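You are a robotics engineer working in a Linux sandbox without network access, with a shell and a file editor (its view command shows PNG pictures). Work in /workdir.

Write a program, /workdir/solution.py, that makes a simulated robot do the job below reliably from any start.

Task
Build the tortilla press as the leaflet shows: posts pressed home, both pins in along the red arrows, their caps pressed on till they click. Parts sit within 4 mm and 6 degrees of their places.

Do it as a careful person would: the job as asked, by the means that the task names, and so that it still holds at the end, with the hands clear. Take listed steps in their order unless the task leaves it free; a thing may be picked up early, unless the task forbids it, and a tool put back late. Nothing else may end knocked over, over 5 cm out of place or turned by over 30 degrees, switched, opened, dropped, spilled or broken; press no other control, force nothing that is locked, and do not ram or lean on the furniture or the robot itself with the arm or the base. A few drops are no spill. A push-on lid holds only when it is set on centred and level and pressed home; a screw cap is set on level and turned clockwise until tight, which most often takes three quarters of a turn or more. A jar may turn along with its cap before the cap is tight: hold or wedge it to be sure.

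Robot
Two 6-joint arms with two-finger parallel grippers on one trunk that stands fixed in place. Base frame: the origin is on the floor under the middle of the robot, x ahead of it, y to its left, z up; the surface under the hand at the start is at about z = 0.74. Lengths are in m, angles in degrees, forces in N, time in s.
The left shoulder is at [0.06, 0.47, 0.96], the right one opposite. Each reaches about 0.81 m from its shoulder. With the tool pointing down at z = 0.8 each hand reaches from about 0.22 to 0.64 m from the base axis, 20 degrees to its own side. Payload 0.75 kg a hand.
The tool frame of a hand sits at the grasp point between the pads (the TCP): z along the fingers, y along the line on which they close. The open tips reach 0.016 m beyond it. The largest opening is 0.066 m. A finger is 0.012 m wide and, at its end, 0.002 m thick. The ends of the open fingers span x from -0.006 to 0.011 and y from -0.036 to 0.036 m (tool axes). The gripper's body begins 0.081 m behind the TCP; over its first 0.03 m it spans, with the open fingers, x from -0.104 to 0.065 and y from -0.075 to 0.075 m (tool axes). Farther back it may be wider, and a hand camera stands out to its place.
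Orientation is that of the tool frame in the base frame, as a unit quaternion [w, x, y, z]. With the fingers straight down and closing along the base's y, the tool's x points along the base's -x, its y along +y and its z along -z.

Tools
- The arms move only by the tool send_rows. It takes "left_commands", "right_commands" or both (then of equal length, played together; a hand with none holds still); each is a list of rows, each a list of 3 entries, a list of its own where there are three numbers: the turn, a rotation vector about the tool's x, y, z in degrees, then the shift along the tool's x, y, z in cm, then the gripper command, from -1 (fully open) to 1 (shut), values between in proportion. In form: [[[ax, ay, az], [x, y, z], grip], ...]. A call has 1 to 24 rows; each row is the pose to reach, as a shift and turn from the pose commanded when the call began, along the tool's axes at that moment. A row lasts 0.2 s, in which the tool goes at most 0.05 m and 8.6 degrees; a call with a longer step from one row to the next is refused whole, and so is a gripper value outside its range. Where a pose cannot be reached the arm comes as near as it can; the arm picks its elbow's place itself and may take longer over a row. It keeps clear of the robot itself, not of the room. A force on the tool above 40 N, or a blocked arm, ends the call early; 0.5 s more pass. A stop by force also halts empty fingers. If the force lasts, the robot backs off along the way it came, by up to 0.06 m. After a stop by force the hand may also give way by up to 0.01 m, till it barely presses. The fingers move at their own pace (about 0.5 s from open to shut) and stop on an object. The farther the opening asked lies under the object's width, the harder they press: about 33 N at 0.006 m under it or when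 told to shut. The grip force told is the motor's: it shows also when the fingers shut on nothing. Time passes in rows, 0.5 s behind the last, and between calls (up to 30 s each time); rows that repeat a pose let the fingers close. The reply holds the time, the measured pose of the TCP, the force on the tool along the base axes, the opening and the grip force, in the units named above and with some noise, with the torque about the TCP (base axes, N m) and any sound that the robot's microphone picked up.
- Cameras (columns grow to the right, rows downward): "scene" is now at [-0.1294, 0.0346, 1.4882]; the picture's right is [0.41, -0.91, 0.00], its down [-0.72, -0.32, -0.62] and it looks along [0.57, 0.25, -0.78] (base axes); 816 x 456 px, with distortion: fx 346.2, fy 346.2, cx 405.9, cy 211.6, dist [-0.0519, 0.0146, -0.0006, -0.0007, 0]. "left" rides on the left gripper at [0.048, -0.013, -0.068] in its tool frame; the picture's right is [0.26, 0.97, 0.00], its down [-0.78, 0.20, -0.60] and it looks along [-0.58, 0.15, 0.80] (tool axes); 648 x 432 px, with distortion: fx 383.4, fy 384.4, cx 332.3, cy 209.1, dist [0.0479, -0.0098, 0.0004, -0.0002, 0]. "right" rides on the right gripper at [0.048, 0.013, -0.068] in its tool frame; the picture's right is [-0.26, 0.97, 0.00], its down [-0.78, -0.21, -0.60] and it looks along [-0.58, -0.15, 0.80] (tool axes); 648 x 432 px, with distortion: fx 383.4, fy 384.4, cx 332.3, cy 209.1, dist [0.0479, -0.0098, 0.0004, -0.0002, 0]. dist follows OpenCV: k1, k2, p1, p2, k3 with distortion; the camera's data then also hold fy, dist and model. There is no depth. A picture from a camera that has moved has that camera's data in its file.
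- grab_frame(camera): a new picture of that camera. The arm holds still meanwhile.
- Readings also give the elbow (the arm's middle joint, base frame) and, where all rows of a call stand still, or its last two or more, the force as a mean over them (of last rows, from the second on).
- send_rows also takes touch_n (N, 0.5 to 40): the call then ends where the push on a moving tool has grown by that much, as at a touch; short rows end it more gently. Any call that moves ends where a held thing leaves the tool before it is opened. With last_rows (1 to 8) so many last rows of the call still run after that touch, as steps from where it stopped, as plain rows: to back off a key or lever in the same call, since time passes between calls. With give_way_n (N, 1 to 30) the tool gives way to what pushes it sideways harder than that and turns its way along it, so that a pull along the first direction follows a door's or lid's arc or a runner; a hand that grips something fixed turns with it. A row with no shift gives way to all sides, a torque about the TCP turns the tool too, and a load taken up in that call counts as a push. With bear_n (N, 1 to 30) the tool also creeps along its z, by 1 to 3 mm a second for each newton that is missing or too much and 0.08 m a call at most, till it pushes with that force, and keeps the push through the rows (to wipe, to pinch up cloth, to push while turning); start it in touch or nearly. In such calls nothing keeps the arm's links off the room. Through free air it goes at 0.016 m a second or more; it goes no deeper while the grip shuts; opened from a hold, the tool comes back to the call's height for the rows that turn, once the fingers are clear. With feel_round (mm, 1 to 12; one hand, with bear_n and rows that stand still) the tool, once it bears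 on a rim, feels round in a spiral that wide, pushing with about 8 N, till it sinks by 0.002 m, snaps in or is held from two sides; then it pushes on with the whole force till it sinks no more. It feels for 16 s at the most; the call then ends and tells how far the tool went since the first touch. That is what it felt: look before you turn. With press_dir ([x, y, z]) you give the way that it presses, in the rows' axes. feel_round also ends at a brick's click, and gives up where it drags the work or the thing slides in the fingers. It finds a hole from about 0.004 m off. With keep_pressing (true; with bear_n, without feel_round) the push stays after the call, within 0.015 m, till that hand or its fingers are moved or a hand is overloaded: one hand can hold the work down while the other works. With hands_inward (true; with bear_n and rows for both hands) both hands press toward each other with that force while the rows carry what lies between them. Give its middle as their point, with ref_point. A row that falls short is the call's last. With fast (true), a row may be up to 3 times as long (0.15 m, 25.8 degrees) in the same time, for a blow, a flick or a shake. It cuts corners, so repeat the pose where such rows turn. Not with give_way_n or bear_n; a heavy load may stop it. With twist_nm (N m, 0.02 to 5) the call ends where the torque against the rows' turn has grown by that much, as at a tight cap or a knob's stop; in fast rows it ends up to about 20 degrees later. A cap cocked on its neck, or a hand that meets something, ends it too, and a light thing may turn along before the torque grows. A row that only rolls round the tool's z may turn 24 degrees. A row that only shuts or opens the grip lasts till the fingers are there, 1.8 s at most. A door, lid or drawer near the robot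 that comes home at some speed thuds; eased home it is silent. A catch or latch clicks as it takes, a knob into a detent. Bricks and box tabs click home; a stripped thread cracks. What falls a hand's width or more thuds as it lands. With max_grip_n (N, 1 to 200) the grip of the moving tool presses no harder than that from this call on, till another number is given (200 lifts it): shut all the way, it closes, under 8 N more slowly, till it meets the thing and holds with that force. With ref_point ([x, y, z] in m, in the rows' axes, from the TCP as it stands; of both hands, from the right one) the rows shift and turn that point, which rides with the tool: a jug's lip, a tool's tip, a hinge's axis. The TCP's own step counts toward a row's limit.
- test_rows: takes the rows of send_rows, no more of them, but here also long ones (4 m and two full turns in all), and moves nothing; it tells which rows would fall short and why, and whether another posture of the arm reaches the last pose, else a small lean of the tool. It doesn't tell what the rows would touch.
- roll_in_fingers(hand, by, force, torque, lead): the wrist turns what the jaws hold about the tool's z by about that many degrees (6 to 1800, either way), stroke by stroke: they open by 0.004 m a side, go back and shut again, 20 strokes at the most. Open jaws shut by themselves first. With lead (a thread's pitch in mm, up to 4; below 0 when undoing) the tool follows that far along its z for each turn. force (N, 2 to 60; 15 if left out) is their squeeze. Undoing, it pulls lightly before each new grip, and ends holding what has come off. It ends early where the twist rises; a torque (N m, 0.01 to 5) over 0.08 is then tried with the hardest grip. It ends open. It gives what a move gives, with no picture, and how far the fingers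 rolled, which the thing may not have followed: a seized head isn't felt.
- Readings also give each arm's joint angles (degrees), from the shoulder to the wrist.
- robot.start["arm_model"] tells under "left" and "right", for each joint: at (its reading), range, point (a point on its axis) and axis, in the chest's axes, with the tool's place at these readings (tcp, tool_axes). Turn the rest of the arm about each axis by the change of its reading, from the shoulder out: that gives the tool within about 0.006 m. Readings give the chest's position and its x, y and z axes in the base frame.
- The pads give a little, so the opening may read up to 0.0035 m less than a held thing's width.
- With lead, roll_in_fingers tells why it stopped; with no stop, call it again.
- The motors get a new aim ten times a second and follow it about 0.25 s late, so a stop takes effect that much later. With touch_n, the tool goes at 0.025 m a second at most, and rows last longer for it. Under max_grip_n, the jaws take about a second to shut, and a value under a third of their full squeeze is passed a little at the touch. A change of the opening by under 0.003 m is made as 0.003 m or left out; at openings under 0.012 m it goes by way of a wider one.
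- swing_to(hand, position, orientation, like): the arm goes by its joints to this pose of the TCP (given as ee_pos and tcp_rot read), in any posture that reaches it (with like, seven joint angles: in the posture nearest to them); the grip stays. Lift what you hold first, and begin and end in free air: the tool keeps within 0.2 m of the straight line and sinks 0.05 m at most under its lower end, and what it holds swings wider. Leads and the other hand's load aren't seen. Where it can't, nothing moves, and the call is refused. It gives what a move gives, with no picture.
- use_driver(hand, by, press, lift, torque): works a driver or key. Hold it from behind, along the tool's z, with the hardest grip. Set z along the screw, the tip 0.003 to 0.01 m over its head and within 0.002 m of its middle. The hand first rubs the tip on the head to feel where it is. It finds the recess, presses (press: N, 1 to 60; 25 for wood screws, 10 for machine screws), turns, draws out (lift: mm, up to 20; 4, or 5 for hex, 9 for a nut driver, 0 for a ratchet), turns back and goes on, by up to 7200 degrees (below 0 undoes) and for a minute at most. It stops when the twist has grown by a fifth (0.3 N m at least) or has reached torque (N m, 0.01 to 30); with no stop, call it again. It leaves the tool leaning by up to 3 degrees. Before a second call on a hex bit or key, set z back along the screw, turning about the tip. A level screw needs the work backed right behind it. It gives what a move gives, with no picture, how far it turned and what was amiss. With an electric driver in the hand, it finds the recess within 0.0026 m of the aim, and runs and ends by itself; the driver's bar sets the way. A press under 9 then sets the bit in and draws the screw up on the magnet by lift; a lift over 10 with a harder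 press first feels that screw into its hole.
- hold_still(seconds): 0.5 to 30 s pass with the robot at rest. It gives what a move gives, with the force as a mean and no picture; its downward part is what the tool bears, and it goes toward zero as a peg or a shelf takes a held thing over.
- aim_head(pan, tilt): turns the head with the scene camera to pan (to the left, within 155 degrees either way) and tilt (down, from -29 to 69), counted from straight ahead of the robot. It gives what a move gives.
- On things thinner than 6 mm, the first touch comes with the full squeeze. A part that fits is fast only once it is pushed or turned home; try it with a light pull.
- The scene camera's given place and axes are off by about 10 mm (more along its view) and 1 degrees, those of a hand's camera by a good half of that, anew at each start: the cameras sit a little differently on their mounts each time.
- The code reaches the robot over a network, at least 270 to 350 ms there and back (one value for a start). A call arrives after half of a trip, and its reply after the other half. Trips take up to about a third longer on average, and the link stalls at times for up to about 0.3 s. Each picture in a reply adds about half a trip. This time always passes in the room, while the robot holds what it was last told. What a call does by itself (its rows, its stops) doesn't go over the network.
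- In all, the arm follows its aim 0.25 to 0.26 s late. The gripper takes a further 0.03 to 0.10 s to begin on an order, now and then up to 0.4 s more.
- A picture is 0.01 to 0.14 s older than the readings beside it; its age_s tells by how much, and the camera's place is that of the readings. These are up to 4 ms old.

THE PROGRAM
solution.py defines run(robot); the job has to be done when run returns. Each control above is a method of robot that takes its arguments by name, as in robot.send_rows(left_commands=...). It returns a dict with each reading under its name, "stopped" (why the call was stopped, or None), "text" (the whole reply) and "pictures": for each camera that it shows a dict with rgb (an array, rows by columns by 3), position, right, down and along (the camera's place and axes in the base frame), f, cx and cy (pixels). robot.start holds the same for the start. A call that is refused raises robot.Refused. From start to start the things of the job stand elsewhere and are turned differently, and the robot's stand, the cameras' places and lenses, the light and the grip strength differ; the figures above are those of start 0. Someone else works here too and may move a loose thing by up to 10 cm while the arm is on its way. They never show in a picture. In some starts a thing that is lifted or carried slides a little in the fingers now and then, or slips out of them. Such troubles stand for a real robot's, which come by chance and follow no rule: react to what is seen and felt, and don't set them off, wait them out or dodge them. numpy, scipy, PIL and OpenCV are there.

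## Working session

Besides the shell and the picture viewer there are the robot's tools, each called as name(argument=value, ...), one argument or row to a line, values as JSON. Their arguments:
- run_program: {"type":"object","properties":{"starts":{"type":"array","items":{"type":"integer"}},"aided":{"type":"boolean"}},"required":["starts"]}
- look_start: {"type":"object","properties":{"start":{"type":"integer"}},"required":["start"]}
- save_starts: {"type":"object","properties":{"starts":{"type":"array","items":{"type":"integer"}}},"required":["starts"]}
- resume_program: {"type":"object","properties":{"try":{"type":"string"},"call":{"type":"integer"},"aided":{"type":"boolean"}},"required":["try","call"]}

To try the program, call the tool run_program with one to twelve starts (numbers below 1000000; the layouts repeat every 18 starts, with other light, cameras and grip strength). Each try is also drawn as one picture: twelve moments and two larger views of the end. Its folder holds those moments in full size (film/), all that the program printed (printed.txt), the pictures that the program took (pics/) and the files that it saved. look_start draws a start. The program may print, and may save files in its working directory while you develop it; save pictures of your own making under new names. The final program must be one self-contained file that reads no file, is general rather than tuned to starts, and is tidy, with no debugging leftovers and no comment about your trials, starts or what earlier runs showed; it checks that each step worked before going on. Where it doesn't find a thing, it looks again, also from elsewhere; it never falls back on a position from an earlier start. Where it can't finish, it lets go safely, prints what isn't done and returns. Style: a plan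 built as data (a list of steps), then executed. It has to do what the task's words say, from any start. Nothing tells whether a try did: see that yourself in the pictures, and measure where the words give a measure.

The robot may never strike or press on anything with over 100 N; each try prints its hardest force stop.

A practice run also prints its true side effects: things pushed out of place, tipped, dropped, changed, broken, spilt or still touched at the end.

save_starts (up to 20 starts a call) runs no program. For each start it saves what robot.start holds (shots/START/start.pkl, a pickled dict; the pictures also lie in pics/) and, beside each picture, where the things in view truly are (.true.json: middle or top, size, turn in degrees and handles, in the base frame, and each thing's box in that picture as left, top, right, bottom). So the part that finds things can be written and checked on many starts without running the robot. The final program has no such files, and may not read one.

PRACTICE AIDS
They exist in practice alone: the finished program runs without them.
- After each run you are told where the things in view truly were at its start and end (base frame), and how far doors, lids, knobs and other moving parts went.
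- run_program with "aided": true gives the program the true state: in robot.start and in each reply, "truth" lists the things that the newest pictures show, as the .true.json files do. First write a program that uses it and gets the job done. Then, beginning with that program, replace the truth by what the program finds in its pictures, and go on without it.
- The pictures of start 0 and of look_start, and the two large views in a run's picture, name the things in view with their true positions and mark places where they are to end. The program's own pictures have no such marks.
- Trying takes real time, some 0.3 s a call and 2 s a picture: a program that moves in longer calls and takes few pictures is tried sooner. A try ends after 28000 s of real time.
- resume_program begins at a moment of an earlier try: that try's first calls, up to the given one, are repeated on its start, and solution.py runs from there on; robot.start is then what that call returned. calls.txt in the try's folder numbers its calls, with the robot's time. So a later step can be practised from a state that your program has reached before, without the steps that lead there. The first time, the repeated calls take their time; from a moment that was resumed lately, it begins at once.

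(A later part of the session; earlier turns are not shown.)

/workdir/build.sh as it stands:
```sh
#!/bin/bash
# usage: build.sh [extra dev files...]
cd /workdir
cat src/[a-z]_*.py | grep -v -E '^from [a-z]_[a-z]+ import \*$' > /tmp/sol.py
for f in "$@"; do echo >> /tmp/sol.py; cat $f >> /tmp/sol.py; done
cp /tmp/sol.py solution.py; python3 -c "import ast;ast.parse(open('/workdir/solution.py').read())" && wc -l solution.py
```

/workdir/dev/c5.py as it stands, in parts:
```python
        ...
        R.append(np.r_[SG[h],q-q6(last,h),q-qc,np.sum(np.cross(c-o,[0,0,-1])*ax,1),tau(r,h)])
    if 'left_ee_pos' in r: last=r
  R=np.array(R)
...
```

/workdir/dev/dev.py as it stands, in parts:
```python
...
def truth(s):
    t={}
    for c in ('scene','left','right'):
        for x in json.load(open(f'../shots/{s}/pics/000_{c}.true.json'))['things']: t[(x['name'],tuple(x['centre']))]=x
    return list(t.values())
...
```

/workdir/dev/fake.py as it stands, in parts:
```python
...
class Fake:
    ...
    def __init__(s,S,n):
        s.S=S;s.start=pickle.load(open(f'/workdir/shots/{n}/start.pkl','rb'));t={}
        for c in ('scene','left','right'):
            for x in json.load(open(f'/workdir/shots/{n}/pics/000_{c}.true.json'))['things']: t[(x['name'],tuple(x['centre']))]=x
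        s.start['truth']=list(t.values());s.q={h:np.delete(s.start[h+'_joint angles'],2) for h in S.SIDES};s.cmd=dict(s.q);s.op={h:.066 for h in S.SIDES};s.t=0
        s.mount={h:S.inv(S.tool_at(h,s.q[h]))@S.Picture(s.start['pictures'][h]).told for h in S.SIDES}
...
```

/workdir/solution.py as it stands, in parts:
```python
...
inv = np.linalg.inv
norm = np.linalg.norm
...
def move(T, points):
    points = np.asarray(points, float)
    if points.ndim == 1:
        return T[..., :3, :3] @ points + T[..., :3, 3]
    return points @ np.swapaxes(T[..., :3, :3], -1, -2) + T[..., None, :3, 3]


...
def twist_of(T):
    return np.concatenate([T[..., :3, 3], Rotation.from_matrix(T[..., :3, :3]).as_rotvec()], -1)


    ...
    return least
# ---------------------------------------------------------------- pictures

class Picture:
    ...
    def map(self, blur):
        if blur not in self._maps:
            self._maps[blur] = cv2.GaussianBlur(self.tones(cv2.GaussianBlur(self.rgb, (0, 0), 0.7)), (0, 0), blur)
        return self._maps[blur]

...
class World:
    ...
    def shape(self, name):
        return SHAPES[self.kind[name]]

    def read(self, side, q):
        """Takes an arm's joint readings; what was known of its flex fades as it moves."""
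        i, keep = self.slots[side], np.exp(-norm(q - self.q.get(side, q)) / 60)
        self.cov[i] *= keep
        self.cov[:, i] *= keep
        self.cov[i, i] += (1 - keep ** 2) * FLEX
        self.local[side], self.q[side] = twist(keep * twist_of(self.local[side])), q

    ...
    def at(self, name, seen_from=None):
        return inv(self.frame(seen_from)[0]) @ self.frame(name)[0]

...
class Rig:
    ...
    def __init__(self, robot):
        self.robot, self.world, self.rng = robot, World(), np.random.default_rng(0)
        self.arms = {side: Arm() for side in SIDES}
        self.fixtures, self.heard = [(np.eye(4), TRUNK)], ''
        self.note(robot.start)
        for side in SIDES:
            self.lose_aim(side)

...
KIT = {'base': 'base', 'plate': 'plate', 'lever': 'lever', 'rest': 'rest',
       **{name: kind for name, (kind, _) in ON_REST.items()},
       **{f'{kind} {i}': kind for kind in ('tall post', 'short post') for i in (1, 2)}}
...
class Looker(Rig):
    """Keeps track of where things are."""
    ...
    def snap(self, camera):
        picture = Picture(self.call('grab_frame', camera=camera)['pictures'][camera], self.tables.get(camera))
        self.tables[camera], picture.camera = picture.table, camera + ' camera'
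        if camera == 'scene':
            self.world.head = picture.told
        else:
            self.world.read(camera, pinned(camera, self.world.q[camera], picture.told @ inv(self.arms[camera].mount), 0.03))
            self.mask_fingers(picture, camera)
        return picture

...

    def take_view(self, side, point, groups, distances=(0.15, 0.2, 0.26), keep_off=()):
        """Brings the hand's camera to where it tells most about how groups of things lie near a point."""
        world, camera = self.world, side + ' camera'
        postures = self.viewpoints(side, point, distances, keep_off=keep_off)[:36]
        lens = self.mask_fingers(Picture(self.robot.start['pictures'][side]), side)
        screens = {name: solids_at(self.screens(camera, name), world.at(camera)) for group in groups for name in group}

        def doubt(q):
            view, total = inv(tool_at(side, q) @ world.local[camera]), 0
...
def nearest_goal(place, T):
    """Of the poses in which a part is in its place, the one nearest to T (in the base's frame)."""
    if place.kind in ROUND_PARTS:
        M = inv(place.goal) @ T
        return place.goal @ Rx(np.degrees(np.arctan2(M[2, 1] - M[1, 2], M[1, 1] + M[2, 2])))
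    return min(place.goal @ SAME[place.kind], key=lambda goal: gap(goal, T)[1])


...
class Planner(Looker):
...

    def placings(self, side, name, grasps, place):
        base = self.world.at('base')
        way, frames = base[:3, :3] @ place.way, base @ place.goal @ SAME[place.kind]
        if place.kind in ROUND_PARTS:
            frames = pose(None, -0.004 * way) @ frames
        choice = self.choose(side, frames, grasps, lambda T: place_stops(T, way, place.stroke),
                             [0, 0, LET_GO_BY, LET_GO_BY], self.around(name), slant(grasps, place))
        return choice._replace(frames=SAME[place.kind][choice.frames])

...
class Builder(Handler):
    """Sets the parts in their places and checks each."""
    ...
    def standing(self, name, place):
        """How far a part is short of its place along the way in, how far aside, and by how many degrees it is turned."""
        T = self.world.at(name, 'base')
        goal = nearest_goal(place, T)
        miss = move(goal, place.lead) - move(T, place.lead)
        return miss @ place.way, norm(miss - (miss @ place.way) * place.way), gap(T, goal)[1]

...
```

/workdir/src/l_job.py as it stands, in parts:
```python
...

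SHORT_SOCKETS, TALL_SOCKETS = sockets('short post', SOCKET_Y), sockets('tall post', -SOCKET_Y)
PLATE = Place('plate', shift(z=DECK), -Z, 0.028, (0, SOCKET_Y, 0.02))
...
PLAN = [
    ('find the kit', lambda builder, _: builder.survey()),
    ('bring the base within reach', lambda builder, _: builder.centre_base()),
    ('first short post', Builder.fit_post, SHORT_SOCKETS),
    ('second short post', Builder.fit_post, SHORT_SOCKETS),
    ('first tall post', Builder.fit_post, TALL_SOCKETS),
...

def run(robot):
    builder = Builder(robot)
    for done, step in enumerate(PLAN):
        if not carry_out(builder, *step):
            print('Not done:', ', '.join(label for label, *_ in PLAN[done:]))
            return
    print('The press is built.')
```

```bash
cd /workdir && cat > dev/devrt.py <<'EOF'
# development runtime: logging, overlays, truth
import pickle, sys, traceback, os, functools, time as _time
np.set_printoptions(suppress=True, linewidth=200, precision=4)
LOG = open('log.txt', 'w'); DEPTH = [0]; REC = [None]; T0 = _time.process_time()
def say(*a):
    r = REC[0]
    _print(f'#{r.n if r else 0:<4}' + ' ' * DEPTH[0], *a, file=LOG); LOG.flush()
_print = print
def print(*a): _print(f'#{REC[0].n}', *a); say('PRINT', *a)
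class Rec:
    def __init__(s, robot):
        s.r = robot; s.log = []; s.start = robot.start; s.Refused = robot.Refused; s.last = robot.start; s.n = 0; s.truth = robot.start.get('truth'); s.b = None
        s.log.append(('start', {}, s.strip(robot.start))); REC[0] = s
    def strip(s, r):
        d = {k: v for k, v in r.items() if k != 'pictures'}
        d['pictures'] = {c: {k: v for k, v in p.items() if k != 'rgb'} for c, p in r.get('pictures', {}).items()}
        return d
    def __getattr__(s, n):
        def f(**k):
            s.n += 1
            try: r = getattr(s.r, n)(**k)
            except s.Refused as e:
                s.log.append((n, k, str(e))); say('REFUSED', n, e); raise
            s.log.append((n, k, s.strip(r)))
            if 'left_ee_pos' in r: s.last = r
            if n == 'grab_frame': s.truth = r.get('truth')
            if r.get('stopped'): say('STOPPED', r['stopped'])
            for l in r.get('text', '').split('\n'):
                if l and not l.startswith(('time', 'left_', 'right_', 'chest', 'head pan', 'left joints', 'right joints', 'stopped')) and n != 'grab_frame': say('TEXT', l[:200])
            return r
        return f
    def save(s): pickle.dump(s.log, open('log.pkl', 'wb'))
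def overlay(p, n):
    im = cv2.convertScaleAbs(p.rgb[:, :, ::-1], alpha=1.3)
    for f in p.fits.values():
        if not hasattr(f, 'edges'): continue
        for uv, g in zip(f.edges.uv, f.good):
            x, y = np.rint(uv).astype(int)
            if 0 <= x < im.shape[1] and 0 <= y < im.shape[0]: im[y:y + 2, x:x + 2] = (0, 255, 0) if g > .4 else (255, 0, 255)
    if p.size[0] < 700: im = cv2.rotate(im, cv2.ROTATE_180)
    cv2.putText(im, f'{n} {p.camera[:5]}', (3, 14), 0, .5, (0, 255, 255), 1)
    cv2.imwrite(f'v{n:04d}.jpg', im, [cv2.IMWRITE_JPEG_QUALITY, 85])
def mm(T): return (twist_of(T) * [1e3, 1e3, 1e3, 57.3, 57.3, 57.3]).round(1)
def kind_of(n):
    return next((k for k in ('base', 'plate', 'lever', 'rest', 'short post', 'tall post', 'pin', 'cap') if k in n), None)
MID = {'base': (0, 0, .017), 'plate': (0, .021, .021), 'lever': (0, .1275, .011), 'short post': (0, 0, .014), 'tall post': (0, 0, .025), 'pin': (.042, 0, 0), 'cap': (.01, 0, 0), 'rest': (0, 0, .008)}
def truth_err(b, name):
    t = b.robot.truth; w = b.world
    if not t or name not in w.kind: return ''
    c = move(w.at(name), MID[KIT[name]]); cs = [np.array(x['centre']) for x in t if kind_of(x['name']) == KIT[name]]
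    if not cs: return ''
    return 'err ' + str(((c - min(cs, key=lambda x: norm(x - c))) * 1e3).round(1))
_spot = Looker.spot
def spot(self, picture, name):
    before = self.world.at(name, picture.camera)
    r = _spot(self, picture, name); f = picture.fits[name]
    if r is not None:
        say(f'{picture.camera[:5]} {name}: {r} seen {f.seen:.0f} sh {f.share:.2f} su {getattr(f, "surprise", 0):.0f}', mm(inv(before) @ f.T), truth_err(self, name))
        overlay(picture, self.robot.n)
    else: say(f'{picture.camera[:5]} {name}: unseen')
    return r
Looker.spot = spot
_find = Looker.find
def find(self, picture, name, thorough=False):
    r = _find(self, picture, name, thorough)
    say('find', picture.camera[:5], name, thorough, r, *((f'sh {picture.fits[name].share:.2f}', mm(self.world.at(name)), truth_err(self, name)) if r else ())); overlay(picture, self.robot.n); return r
Looker.find = find
def brief(x):
    if isinstance(x, Place): return x.kind + str((x.goal[:3, 3] * 1e3).round())
    if isinstance(x, Grasps): return 'G' + str(mm(x.poses[0]).round()) if len(x.poses) == 1 else 'G*'
    if isinstance(x, np.ndarray): return str(mm(x).round()) if x.shape == (4, 4) else str(x.round(3 if abs(x).max(initial=0) < 3 else 0)) if x.size < 8 else '[..]'
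    if isinstance(x, (float, np.floating)): return f'{x:.4g}'
    if isinstance(x, (list, tuple)): return '(' + ' '.join(map(brief, x)) + ')'
    if isinstance(x, dict): return '{' + ' '.join(map(str, x)) + '}'
    if callable(x) or isinstance(x, Shape): return '.'
    return str(x)
def trace(cls, name, after=None, before=True):
    if not hasattr(cls, name): return
    f = getattr(cls, name)
    @functools.wraps(f)
    def g(self, *a, **k):
        if before: say('>', name, *[brief(x)[:90] for x in a], *[f'{n}={brief(v)[:40]}' for n, v in k.items()])
        DEPTH[0] += before; t = _time.process_time()
        try: r = f(self, *a, **k)
        finally: DEPTH[0] -= before
        if after: say('<', name, after(self, r, *a), f'cpu {_time.process_time() - t:.1f}' if _time.process_time() - t > 1 else '')
        return r
    setattr(cls, name, g)
def feel(b, side):
    r = b.robot.last
    return f"{side} p {(b.world.at(side)[:3, 3] * 1e3).round(1)} F {r.get(side + '_ft_force')} op {b.arms[side].opening}"
def stand(b, name, place):
    o, a, d = b.standing(name, place); T = b.world.at(name, 'base')
    return f'out {o * 1e3:.1f} aside {a * 1e3:.1f} deg {d:.1f} {mm(inv(nearest_goal(place, T)) @ T)}'
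for n in 'survey take_stock seek confirm close_on back_off let_go pick set_down pass_over pick_for bring draw_in set_aside centre_base line_up offer enter regrip begin finish recover'.split(): trace(Builder, n)
for n in 'transfers by_table by_air best_slide'.split(): trace(Builder, n, lambda s, r, *a: brief(r[0]), False)
trace(Builder, 'take_view', lambda s, r, *a: r, False)
trace(Builder, 'route', lambda s, r, *a: f'{a[0]} {len(r)} {r[-1].round()}', False)
trace(Builder, 'settle', lambda s, r, *a: f'{r * 1e3:.2f}', False)
trace(Builder, 'hold', lambda s, r, side, name, g: f'{feel(s, side)} off {mm(s.world.local[name] @ g.poses[0])}', False)
trace(Builder, 'inspect', lambda s, r, c, name, place: stand(s, name, place), False)
trace(Builder, 'advance', lambda s, r, side, name, place, *a: f'{brief(a)} {stand(s, name, place)} {feel(s, side)}', False)
trace(Builder, 'push', lambda s, r, loads: ' | '.join(f'{brief(l[1])} {feel(s, side)}' for side, l in loads.items()), False)
trace(Builder, 'picks', lambda s, r, side, name, *a: f'{side} {name} {r.costs.min():.1f} n {np.isfinite(r.costs).sum()}', False)
trace(Builder, 'placings', lambda s, r, side, name, *a: f'{side} {name} {r.costs.min():.1f} n {np.isfinite(r.costs).sum()}', False)
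def keep(b, index):
    d = dict(b.__dict__); d.pop('robot')
    d['fixtures'] = [(T, s.__dict__) for T, s in d['fixtures']]; d['world'] = d['world'].__dict__; d['arms'] = {s: a.__dict__ for s, a in d['arms'].items()}
    pickle.dump((index, b.robot.n, d), open(f'state{index:02d}_{b.robot.n}.pkl', 'wb'))
def restore(robot, blob):
    index, robot.n, d = blob['state']; robot.start = blob['start']; b = Builder.__new__(Builder)
    def make(cls, dd): o = cls(); o.__dict__.update(dd); return o
    d['fixtures'] = [(T, make(Shape, s)) for T, s in d['fixtures']]; d['world'] = make(World, d['world']); d['arms'] = {s: make(Arm, a) for s, a in d['arms'].items()}
    b.__dict__.update(d); b.robot = robot
    return b, index
_carry = carry_out
def carry_out(builder, label, *a):
    index = [s[0] for s in PLAN].index(label); keep(builder, index); REC[0].b = builder
    say(f'======== {index} {label}  t={builder.robot.last.get("time")} cpu={_time.process_time() - T0:.0f}')
    if index >= STOP_AT: raise SystemExit
    return _carry(builder, label, *a)
STOP_AT = 99; RESUME = None
_run = run
def run(robot):
    robot = Rec(robot)
    try:
        if RESUME:
            import base64, zlib
            b, index = restore(robot, pickle.loads(zlib.decompress(base64.b64decode(RESUME))))
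            pickle.dump(dict(robot.start), open('start.pkl', 'wb'))
            build(b, PLAN[index:])
        else:
            pickle.dump(dict(robot.start), open('start.pkl', 'wb')); _run(robot)
    except SystemExit: pass
    except Exception: say(traceback.format_exc()); _print(traceback.format_exc()[-500:])
    finally: robot.save(); say('END', robot.last.get('time'), f'cpu={_time.process_time() - T0:.0f}')
EOF
cat > dev/resume.py <<'EOF'
# usage: resume.py run_dir index [stop]  -> builds solution.py to resume there
import sys,glob,pickle,zlib,base64,os
d,i=sys.argv[1],int(sys.argv[2]);d=glob.glob(f'/workdir/runs/{d}*')[0]
f=sorted(glob.glob(f'{d}/state{i:02d}_*.pkl'))[0];st=pickle.load(open(f,'rb'))
blob=base64.b64encode(zlib.compress(pickle.dumps(dict(state=st,start=pickle.load(open(d+'/start.pkl','rb')))))).decode()
open('/tmp/resume_part.py','w').write(f'RESUME = "{blob}"\n'+(f'STOP_AT = {sys.argv[3]}\n' if len(sys.argv)>3 else ''))
os.system('/workdir/build.sh dev/devrt.py /tmp/resume_part.py');print(os.path.basename(d),'call',st[1],len(blob))
EOF
python3 - <<'EOF'
import re
p='/workdir/src/l_job.py';s=open(p).read()
s=s[:s.index('def run(robot):')]+'''def build(builder, steps):
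    for done, step in enumerate(steps):
        if not carry_out(builder, *step):
            print('Not done:', ', '.join(label for label, *_ in steps[done:]))
            return
    print('The press is built.')


def run(robot):
    build(Builder(robot), PLAN)
'''
open(p,'w').write(s)
EOF
./build.sh dev/devrt.py; head -20 runs/007_start18/calls.txt; python3 -c "
import pickle
s=pickle.load(open('shots/0/start.pkl','rb'));print(s.keys())
t=pickle.load(open('runs/007_start18/truth.pkl','rb'))
for x in t: print(x)"
```

```text
2439 solution.py
1 2.4 s swing_to
2 4.5 s swing_to
3 5.9 s aim_head
4 6.2 s grab_frame
5 6.7 s grab_frame
6 9.8 s swing_to
7 10.1 s grab_frame
8 13.9 s swing_to
9 14.2 s grab_frame
10 17.1 s swing_to
11 17.4 s grab_frame
12 20.0 s swing_to
13 23.2 s swing_to
14 23.5 s grab_frame
15 26.5 s swing_to
16 26.8 s grab_frame
17 31.4 s swing_to
18 31.7 s grab_frame
19 34.9 s swing_to
20 36.7 s send_rows
dict_keys(['stopped', 'text', 'time', 'left_ee_pos', 'left_tcp_rot', 'left_ft_force', 'left_ft_torque', 'left_opening', 'left_finger_force', 'left_joint angles', 'left_elbow', 'right_ee_pos', 'right_tcp_rot', 'right_ft_force', 'right_ft_torque', 'right_opening', 'right_finger_force', 'right_joint angles', 'right_elbow', 'chest position', 'chest axes', 'head pan, tilt', 'pictures', 'arm_model'])
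{'name': 'tortilla press base', 'centre': [0.431, 0.035, 0.757], 'size': [0.17, 0.276, 0.034], 'yaw': 83.0, 'tilt': 0, 'foot_top_z': [0.74, 0.774]}
{'name': 'press plate', 'centre': [0.4, 0.247, 0.761], 'size': [0.17, 0.212, 0.042], 'yaw': -95.0, 'tilt': 0, 'foot_top_z': [0.74, 0.782]}
{'name': 'lever', 'centre': [0.408, 0.379, 0.751], 'size': [0.036, 0.285, 0.022], 'yaw': -89.0, 'tilt': 0, 'foot_top_z': [0.74, 0.762]}
{'name': 'steel pin', 'centre': [0.345, -0.168, 0.757], 'size': [0.022, 0.022, 0.108], 'yaw': -2.0, 'tilt': 90, 'foot_top_z': [0.745, 0.769]}
{'name': 'steel pin', 'centre': [0.297, -0.167, 0.757], 'size': [0.022, 0.022, 0.108], 'yaw': -2.0, 'tilt': 90, 'foot_top_z': [0.745, 0.769]}
{'name': 'short post', 'centre': [0.732, -0.209, 0.75], 'size': [0.02, 0.036, 0.068], 'yaw': 130.0, 'tilt': 90, 'foot_top_z': [0.74, 0.76]}
{'name': 'short post', 'centre': [0.659, -0.152, 0.75], 'size': [0.02, 0.036, 0.068], 'yaw': -94.0, 'tilt': 90, 'foot_top_z': [0.74, 0.76]}
{'name': 'tall post', 'centre': [0.468, -0.162, 0.75], 'size': [0.02, 0.032, 0.09], 'yaw': 30.0, 'tilt': 90, 'foot_top_z': [0.74, 0.76]}
{'name': 'tall post', 'centre': [0.474, -0.253, 0.75], 'size': [0.02, 0.032, 0.09], 'yaw': -153.0, 'tilt': 90, 'foot_top_z': [0.74, 0.76]}
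{'name': 'red cap', 'centre': [0.342, -0.262, 0.756], 'size': [0.022, 0.022, 0.02], 'yaw': -2.0, 'tilt': 90, 'foot_top_z': [0.744, 0.768]}
{'name': 'red cap', 'centre': [0.294, -0.261, 0.756], 'size': [0.022, 0.022, 0.02], 'yaw': -2.0, 'tilt': 90, 'foot_top_z': [0.744, 0.768]}
{'name': 'pin rest', 'centre': [0.321, -0.193, 0.748], 'size': [0.176, 0.092, 0.016], 'yaw': -92.0, 'tilt': 0, 'foot_top_z': [0.74, 0.756]}
```

View /workdir/runs/007_start23/pics/005_scene.png

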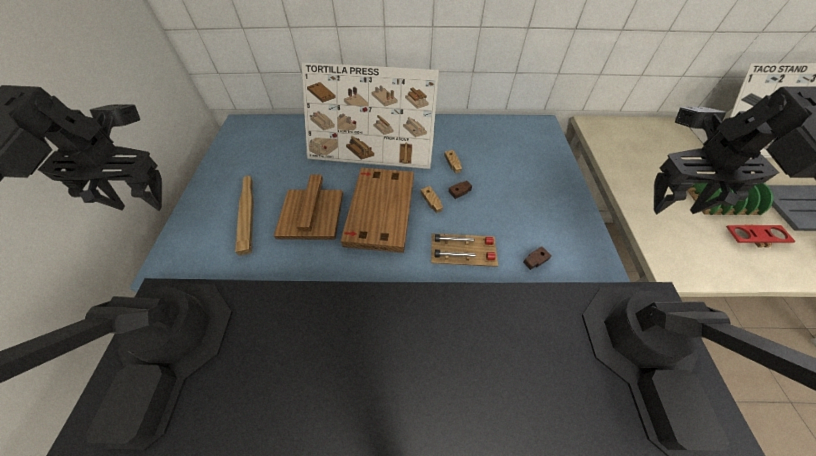

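run_program(
  starts=[23],
  aided=true,
)

```text
start 23: the program ran to its end; ended at 801 s after 468 calls; force stops 0; side effects: press hinge post0 is still touched; picture: runs/009_start23/film.png
truly, at the start (base frame, m): tortilla press base middle [0.45, 0.079, 0.757], turned -96.0 degrees; press plate middle [0.451, 0.285, 0.761], turned -90.0 degrees; lever middle [0.433, 0.479, 0.751], turned -75.0 degrees; steel pin middle [0.341, -0.129, 0.757], turned -3.0 degrees; steel pin middle [0.293, -0.126, 0.757], turned -3.0 degrees; short post middle [0.285, -0.343, 0.75], turned 122.0 degrees; short post middle [0.527, -0.165, 0.75], turned -59.0 degrees; tall post middle [0.649, -0.152, 0.75], turned -164.0 degrees; tall post middle [0.484, -0.074, 0.75], turned -153.0 degrees; red cap middle [0.336, -0.223, 0.756], turned -3.0 degrees; red cap middle [0.288, -0.22, 0.756], turned -3.0 degrees; pin rest middle [0.316, -0.154, 0.748], turned -93.0 degrees; leaflet middle [0.74, 0.125, 0.873], turned -96.0 degrees
truly, at the end (base frame, m): tortilla press base middle [0.387, 0.059, 0.757], turned -82.0 degrees; press plate middle [0.451, 0.285, 0.761], turned -90.0 degrees; lever middle [0.433, 0.479, 0.751], turned -75.0 degrees; steel pin middle [0.341, -0.129, 0.757], turned -3.0 degrees; steel pin middle [0.293, -0.126, 0.757], turned -3.0 degrees; short post middle [0.391, 0.022, 0.936], turned 158.0 degrees; short post middle [0.527, -0.165, 0.75], turned -59.0 degrees; tall post middle [0.649, -0.152, 0.75], turned -164.0 degrees; tall post middle [0.484, -0.074, 0.75], turned -153.0 degrees; red cap middle [0.336, -0.223, 0.756], turned -3.0 degrees; red cap middle [0.288, -0.22, 0.756], turned -3.0 degrees; pin rest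 middle [0.316, -0.154, 0.748], turned -93.0 degrees; leaflet middle [0.74, 0.125, 0.873], turned -96.0 degrees
#117 first short post: there is no way to get a good hold of the short post
#201 first short post: there is no way to get a good hold of the short post
#285 first short post: there is no way to get a good hold of the short post
#382 first short post: there is no way to get a good hold of the short post
#450 first short post: the robot refused a move: it found no way there; nothing moved
#468 first short post: the robot refused a move: it found no way there; nothing moved
#468 Not done: first short post, second short post, first tall post, second tall post, plate, plate pin, plate cap, lever, lever pin, lever cap, clear the hands
```

```bash
cd /workdir/runs/009_start23 && head -230 log.txt | cut -c1-190
```

```text
#0    ======== 0 find the kit  t=0.0 cpu=0
#0    > survey
#0     < route left 1 [  0. -40. 122.   0.  98.   0.] 
#1     < route right 1 [  0. -40. 122.   0.  98.   0.] 
#4     find scene base False True sh 0.97 [443.   78.  740.    0.   -0.  -96.4] err [-7. -1. -0.]
#4     find scene plate False True sh 0.82 [424.6 283.5 740.    0.   -0.  -90.7] err [-5.5 -1.8  0. ]
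#4     find scene lever False True sh 0.96 [306.9 448.  740.   -0.    0.  -75.6] err [-2.6  0.8 -0. ]
#4     find scene rest False True sh 0.90 [ 308.5 -154.3  740.    -0.    -0.   -93.1] 
#4     find scene tall post 1 False True sh 0.96 [ 454.8  -88.3  750.  -112.8  -26.2 -112.8] err [-6.8 -3.3 -0. ]
#4     find scene tall post 2 False True sh 0.94 [ 618.4 -163.5  750.  -119.1  -16.  -119.1] err [-6.5 -4.9  0. ]
#4     find scene short post 1 False True sh 0.96 [ 526.5 -181.   750.   -46.1  -81.2  -46.2] err [-7.6 -3.9 -0. ]
#4     find scene short post 2 False True sh 0.94 [ 267.1 -335.4  750.    91.2  -51.9   91.2] err [-10.8  -4.5  -0. ]
#4     < route left 1 [ 43.  -2. 132.  59.  32.  22.] 
#5     < take_view True 
#6     left  base: True seen 569 sh 0.91 su 2 [ 4.1  1.1 -2.7 -1.7 -1.   0.1] err [ 1.4 -3.  -0.1]
#6     left  plate: True seen 82 sh 0.93 su 1 [ 0.5  1.1 -0.1 -0.2 -0.  -0.1] err [ 5.8 -2.8 -0. ]
#6     left  lever: unseen
#6     left  rest: True seen 40 sh 0.94 su 1 [ 0.9  0.5  0.7  0.1  0.  -0.2] err [-2.6 -1.7  0.1]
#6     left  tall post 1: True seen 33 sh 1.00 su 1 [-0.3 -0.1  1.5  0.1 -0.  -0. ] err [-0.8 -6.  -0.1]
#6     left  tall post 2: unseen
#6     left  short post 1: unseen
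#6     left  short post 2: unseen
#6     < route left 1 [ 32.  12. 129. 115.  32. -44.] 
#7     < take_view True 
#8     left  base: True seen 288 sh 0.99 su 3 [-2.3  4.8  3.6  0.8 -0.1  0.5] err [-0.  -4.3 -0.1]
#8     left  plate: True seen 41 sh 1.00 su 0 [-0.1 -0.1 -0.  -0.   0.   0. ] err [ 3.5 -4.3  0.1]
#8     left  lever: unseen
#8     left  rest: unseen
#8     left  tall post 1: True seen 61 sh 0.99 su 1 [-0.6 -0.1  0.   0.1 -0.1 -0. ] err [ 0.3 -6.6 -0.3]
#8     left  tall post 2: True seen 81 sh 0.97 su 0 [ 0.2  0.4 -0.4  0.5 -0.  -0. ] err [-0.7 -9.   0.1]
#8     left  short post 1: unseen
#8     left  short post 2: unseen
#8     < route left 1 [ 38.  -6. 119.  -7.  70. -24.] 
#9     < take_view True 
#10    left  base: True seen 514 sh 0.89 su 2 [-1.9 -1.8 -2.5 -0.3  0.1  0.1] err [ 0.5 -4.6  0. ]
#10    left  plate: True seen 325 sh 0.90 su 0 [-0.3  0.3 -0.2  0.  -0.1 -0.1] err [ 4.  -4.1 -0. ]
#10    left  lever: unseen
#10    left  rest: True seen 60 sh 0.99 su 1 [-0.3 -0.8  0.1  0.   0.1 -0.1] 
#10    left  tall post 1: True seen 44 sh 0.99 su 0 [-0.2 -0.1 -0.1  0.1 -0.  -0. ] err [ 0.8 -6.1 -0.4]
#10    left  tall post 2: unseen
#10    left  short post 1: unseen
#10    left  short post 2: unseen
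#10    < route left 1 [  0. -40. 122.   0.  98.   0.] 
#11    < route right 1 [ 49.  21. 107.  61.  46. -12.] 
#12    < take_view True 
#13    right base: True seen 493 sh 0.93 su 2 [-4.5 -7.6 -7.5 -1.2  0.1  0.9] err [ 2.8 -1.8  0. ]
#13    right plate: True seen 170 sh 0.86 su 3 [ 0.5 -0.6 -0.9 -0.2 -0.5 -0.1] err [ 5.1 -1.  -0. ]
#13    right lever: True seen 31 sh 0.96 su 1 [-0.   0.4 -0.2 -0.2 -0.  -0.2] err [ 6.9  0.4 -0.2]
#13    right rest: True seen 42 sh 0.98 su 2 [ 1.2  0.3 -0.5  0.  -0.   0.1] err [ 1.4 -2.1  0.1]
#13    right tall post 1: unseen
#13    right tall post 2: unseen
#13    right short post 1: unseen
#13    right short post 2: unseen
#13    < route right 1 [ 62.  28.  97.  97. -37. 147.] 
#14    < take_view True 
#15    right base: True seen 511 sh 0.89 su 10 [-6.8  2.9 10.2  0.5  1.2 -0.3] err [ 2.8 -1.2  0.1]
#15    right plate: True seen 192 sh 0.81 su 4 [-0.3 -0.7  1.  -0.1  0.5  0.1] err [ 4.8 -1.9  0.3]
#15    right lever: True seen 30 sh 0.98 su 1 [-0.2 -0.1  0.4  0.1  0.   0.1] err [ 6.8 -0.4  0. ]
#15    right rest: unseen
#15    right tall post 1: True seen 62 sh 0.99 su 3 [ 0.3 -1.4 -0.2 -0.2 -0.1  0. ] err [ 1.2 -3.8 -0. ]
#15    right tall post 2: unseen
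#15    right short post 1: unseen
#15    right short post 2: unseen
#15    < route right 1 [ 74.  15. 118. 126. -60. 155.] 
#16    < take_view True 
#17    right base: True seen 273 sh 0.93 su 4 [ 1.7  2.6 -0.5  0.3  0.2 -0.2] err [ 3.5 -1.4 -0.2]
#17    right plate: unseen
#17    right lever: unseen
#17    right rest: True seen 219 sh 1.00 su 3 [ 0.2  0.1  1.2 -0.2  0.1  0.1] err [ 2.4 -1.6  0.1]
#17    right tall post 1: True seen 125 sh 1.00 su 1 [-0.3  0.1 -0.1  0.1  0.1  0.1] err [ 3.5 -2.5 -0.2]
#17    right tall post 2: unseen
#17    right short post 1: True seen 43 sh 0.97 su 1 [ 0.2  0.7  0.5 -0.4 -0.1  0. ] err [ 2.6 -2.6  0. ]
#17    right short post 2: unseen
#17    < route right 1 [  0. -40. 122.   0.  98.   0.] 
#19   ======== 1 bring the base within reach  t=43.4 cpu=15
#19   > centre_base
#19    < best_slide 5.921 
#19    < best_slide 5.921 
#19    > close_on left base G[  -0. -109.   38. -122.  122.   11.] [ 57.  28.  94. -10.  52.  57.]
#20     < route left 1 [ 57.  28.  94. -10.  52.  57.] 
#21     > confirm left base
#22      left  base: True seen 550 sh 0.97 su 1 [ 0.1 -0.2 -0.1 -0.1 -0.3 -0.1] err [ 4.  -1.  -0.2]
#23     > confirm left base
#24      left  base: True seen 633 sh 0.85 su 1 [ 0.2 -0.3  0.1 -0.2 -0.1 -0.1] err [ 4.  -1.1 -0.2]
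#25     < settle 0.74 
#28    < push [0. 0. 0.] left p [281.5  44.5 775.3] F [-0.3, 0.9, -2.4] op 0.037 
#28    > back_off left 0.043
#32    left  base: True seen 639 sh 0.93 su 1 [-0.3  1.  -0.7  0.1  0.1  0.1] err [ 3.9 -0.8 -0.1]
#32    > take_stock
#32     < route left 1 [  0. -40. 122.   0.  98.   0.] 
#34     scene base: True seen 169 sh 0.96 su 1 [ 0.1 -0.5  0.2  0.2  0.   0.1] err [ 3.6 -1.  -0.1]
#34     scene plate: True seen 107 sh 0.85 su 0 [-0.1 -0.2  0.   0.  -0.   0. ] err [ 5.6 -1.1  0. ]
#34     scene lever: True seen 76 sh 0.95 su 0 [ 0.   0.  -0.1 -0.1  0.   0.1] err [7.4 0.3 0.1]
#34     scene rest: True seen 72 sh 0.89 su 0 [-0.1 -0.1  0.  -0.  -0.   0. ] 
#34     scene pin 1: True seen 31 sh 0.79 su 0 [ 0.2  0.1  0.  -0.  -0.   0.1] err [ 3.  -2.7 -0.5]
#34     scene pin 2: True seen 30 sh 0.67 su 0 [ 0.1  0.2  0.1 -0.  -0.1  0.1] err [ 3.  -2.3 -0.4]
#34     scene cap 1: unseen
#34     scene cap 2: unseen
#34     scene tall post 1: True seen 31 sh 0.97 su 0 [ 0.   0.1 -0.1 -0.  -0.  -0. ] err [ 3.5 -2.7 -0.2]
#34     scene tall post 2: True seen 29 sh 0.97 su 0 [-0.   0.4  0.  -0.1  0.  -0. ] err [ 3.5 -3.9 -0.1]
#34     scene short post 1: True seen 31 sh 0.96 su 0 [ 0.1 -0.3 -0.  -0.   0.   0. ] err [ 2.4 -3.   0.1]
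#34     scene short post 2: True seen 34 sh 0.95 su 0 [ 0.   0.1  0.   0.1 -0.  -0. ] err [-0.7 -3.6 -0. ]
#34    < best_slide 4.959 
#34    < best_slide 2.939 
#34   ======== 2 first short post  t=71.6 cpu=17
#34   > begin short post[-29. 112.  34.]
#34    > take_stock
#35     scene base: True seen 169 sh 0.96 su 0 [ 0.  -0.1  0.1  0.1  0.   0. ] err [ 3.5 -1.1 -0. ]
#35     scene plate: True seen 107 sh 0.86 su 0 [ 0.  -0.1 -0.   0.1 -0.   0. ] err [ 5.6 -1.2  0. ]
#35     scene lever: True seen 76 sh 0.96 su 0 [-0.   0.  -0.1 -0.1  0.   0.1] err [7.5 0.3 0. ]
#35     scene rest: True seen 71 sh 0.89 su 0 [-0.1 -0.1  0.  -0.  -0.   0. ] 
#35     scene pin 1: True seen 31 sh 0.77 su 0 [ 0.1  0.  -0.   0.  -0.   0.1] err [ 3.  -2.7 -0.4]
#35     scene pin 2: True seen 30 sh 0.69 su 0 [ 0.1  0.1  0.1 -0.  -0.   0.1] err [ 3.  -2.3 -0.4]
#35     scene cap 1: unseen
#35     scene cap 2: unseen
#35     scene tall post 1: True seen 32 sh 0.96 su 0 [-0.   0.  -0.1 -0.  -0.  -0. ] err [ 3.4 -2.8 -0.2]
#35     scene tall post 2: True seen 29 sh 0.96 su 0 [-0.   0.2 -0.  -0.  -0.  -0. ] err [ 3.4 -4.  -0.1]
#35     scene short post 1: True seen 31 sh 0.95 su 0 [ 0.  -0.1 -0.  -0.   0.  -0. ] err [ 2.3 -3.   0.1]
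#35     scene short post 2: True seen 34 sh 0.94 su 0 [ 0.   0.1 -0.   0.1 -0.   0. ] err [-0.8 -3.5 -0. ]
#35    > centre_base 9
#35    > offer (short post 1 short post 2) short post[-29. 112.  34.] (left right)
#35     > bring (short post 1 short post 2) short post[-29. 112.  34.] (left right)
#35      < placings left short post 1 0.2 n 48 
#35      < placings right short post 1 inf n 0 
#35      > pick_for (short post 1 short post 2) {left right}
#35       < picks left short post 1 inf n 0 
#35       < picks right short post 1 0.8 n 18 
#35       < picks left short post 2 inf n 0 
#35       < picks right short post 2 0.1 n 19 
#35       < by_table inf 
#35       < by_air inf 
#35       < by_air inf 
#35       < transfers inf 
#35       > pick right short post 2 G[   8.   -0.   37. -143.   -0.  110.] [ 277. -334.  750.   91.  -52.   91.] [ 11.   6. 137.  20.  45.  55.]
#35        > close_on right short post 2 G[   8.   -0.   37. -143.   -0.  110.] [ 11.   6. 137.  20.  45.  55.]
#36         < route right 1 [ 11.   6. 137.  20.  45.  55.] 
#37         > confirm right short post 2
#38          right short post 2: True seen 148 sh 0.93 su 10 [-0.6 -4.5 -2.   0.5 -0.   0.2] err [ 1.4 -1.9 -0.1]
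#39         > confirm right short post 2
#40          right short post 2: True seen 220 sh 0.84 su 1 [-0.3 -0.6  0.2 -0.  -0.1  0.1] err [ 1.6 -2.  -0.2]
#42         < settle 0.49 
#43        < hold right p [ 298.8 -364.4  758.4] F [0.3, -0.2, 1.4] op 0.0352 off [-0.3  0.   0.3  0.  -0.1 -0. ] 
#45        right short post 2: True seen 208 sh 0.76 su 0 [ 1.2 -0.4 -0.5 -0.7 -1.1  0.3] err [ 2.2 -1.3  0.4]
#45      < placings right short post 2 inf n 0 
#45      < by_table inf 
#45      < by_air inf 
#45      < transfers inf 
#45      < picks left short post 2 inf n 0 
#45      < picks right short post 2 0.1 n 16 
#45      < by_table 0.4103 
#45      < by_air inf 
#45      < transfers 3.41 
#45      > set_down right short post 2 [ 437. -492.  750.  -47.  -81.  -47.] [  9.  17. 123. -22.  36. -95.]
#45       < route right 1 [  9.  17. 123. -22.  36. -95.] 
#47       right short post 2: True seen 209 sh 0.74 su 2 [-0.2  0.  -0.  -0.1  0.7 -0.3] err [ 3.2 -3.8  0.2]
#49       > let_go right
#50        < push [0. 0. 0.] right p [ 419.2 -460.4  758.1] F [-2.5, -0.9, -0.9] op 0.0352 
#50        > back_off right 0.0452
#53       > confirm right short post 2
#54        right short post 2: True seen 181 sh 0.93 su 0 [ 0.2 -0.7 -1.  -0.1  0.   0.1] err [ 3.6 -3.3  0. ]
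#54      > pick_for (short post 1 short post 2) {left right}
#54       < picks left short post 1 inf n 0 
#54       < picks right short post 1 0.9 n 17 
#54       < picks left short post 2 inf n 0 
#54       < picks right short post 2 0.1 n 16 
#54       < by_table inf 
#54       < by_air inf 
#54       < by_air inf 
#54       < transfers inf 
#54       > pick right short post 2 G[ 10.   0.  25.  -0. -90.  -0.] [ 438. -493.  750.  -47.  -81.  -47.] [ -0.  17. 116.   0.  47.  60.]
#54        > close_on right short post 2 G[ 10.   0.  25.  -0. -90.  -0.] [ -0.  17. 116.   0.  47.  60.]
#55         < route right 1 [ -0.  17. 116.   0.  47.  60.] 
#56         > confirm right short post 2
#57          right short post 2: True seen 204 sh 0.93 su 5 [-0.2  0.3  2.1  0.2 -0.6 -0.2] err [ 3.3 -2.4 -0.1]
#58         > confirm right short post 2
#59          right short post 2: True seen 323 sh 0.83 su 0 [ 0.1  0.3  0.1 -0.1  0.   0.1] err [ 3.5 -2.3 -0.1]
#60         < settle 0.28 
#61        < hold right p [ 424.4 -470.5  759.9] F [-2.8, -0.6, 0.3] op 0.0352 off [-0.2 -0.   0.2 -0.  -0.   0. ] 
#63        right short post 2: True seen 318 sh 0.82 su 1 [ 0.3  0.   0.8 -0.   0.7 -0.6] err [ 2.9 -2.1  0.4]
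#63      < placings right short post 2 inf n 0 
#63      < by_table inf 
#63      < by_air inf 
#63      < transfers inf 
#63      < picks left short post 2 inf n 0 
#63      < picks right short post 2 0.1 n 16 
#63      < by_table 0.6573 
#63      < by_air 1.627 
#63      < transfers 3.657 
#63      > set_down right short post 2 [ 397. -468.  750.   47.  -81.   47.] [ -4.  14. 126.   1.  39. -64.]
#63       < route right 1 [ -4.  14. 126.   1.  39. -64.] 
#65       right short post 2: True seen 318 sh 0.83 su 3 [ 0.1 -0.1  0.1 -0.  -0.5  0.3] err [ 1.8 -2.3  0.3]
#67       > let_go right
#68        < push [0. 0. 0.] right p [ 385.9 -489.3  760. ] F [-0.9, 0.3, -0.9] op 0.0352 
#68        > back_off right 0.0452
#71       > confirm right short post 2
#72        right short post 2: True seen 261 sh 0.93 su 0 [ 0.  -0.   0.7 -0.2 -0.2 -0.1] err [ 2.  -2.8 -0. ]
#72      > pick_for (short post 1 short post 2) {left right}
#72       < picks left short post 1 inf n 0 
#72       < picks right short post 1 0.9 n 17 
#72       < picks left short post 2 inf n 0 
#72       < picks right short post 2 0.1 n 16 
#72       < by_table inf 
#72       < by_air inf 
#72       < by_air inf 
#72       < transfers inf 
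#72       > pick right short post 2 G[ 10.   0.  25.  -0. -90.  -0.] [ 398. -469.  750.   47.  -81.   46.] [ -4.  12. 125.   0.  44. -64.]
#72        > close_on right short post 2 G[ 10.   0.  25.  -0. -90.  -0.] [ -4.  12. 125.   0.  44. -64.]
#73         < route right 1 [ -4.  12. 125.   0.  44. -64.] 
#74         > confirm right short post 2
#75          right short post 2: True seen 247 sh 0.93 su 0 [ 0.1  0.1 -0.1 -0.  -0.  -0. ] err [ 2.1 -2.8 -0. ]
#76         > confirm right short post 2
#77          right short post 2: True seen 322 sh 0.92 su 4 [ 0.  -0.   0.1  0.1 -0.6 -0.2] err [ 2.  -2.9 -0.1]
#78         < settle 0.57 
#79        < hold right p [ 385.2 -491.2  760. ] F [-0.4, 0.7, -0.8] op 0.0352 off [-0.5 -0.   0.3 -0.   0.1  0. ] 
#81        right short post 2: True seen 309 sh 0.83 su 1 [ 0.2 -0.1 -1.2 -0.   0.2 -0. ] err [ 2.6 -2.6  0. ]
#81      < placings right short post 2 inf n 0 
#81      < by_table inf 
#81      < by_air inf 
#81      < transfers inf 
#81      < picks left short post 2 inf n 0 
#81      < picks right short post 2 0.1 n 22 
#81      < by_table 0.5306 
#81      < by_air 1.433 
#81      < transfers 3.531 
#81      > set_down right short post 2 [ 362. -407.  750.  -24.  -88.  -24.] [ 15.   9. 134.  -0.  37.  46.]
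#81       < route right 1 [ 15.   9. 134.  -0.  37.  46.] 
#83       right short post 2: True seen 309 sh 0.90 su 1 [-0.   0.1 -0.   0.   0.2 -0.1] err [ 2.9 -0.8  0.3]
#85       > let_go right
#86        < push [0. 0. 0.] right p [ 339.4 -393.5  759.7] F [0.8, -0.4, 1.0] op 0.0352 
#86        > back_off right 0.0452
```

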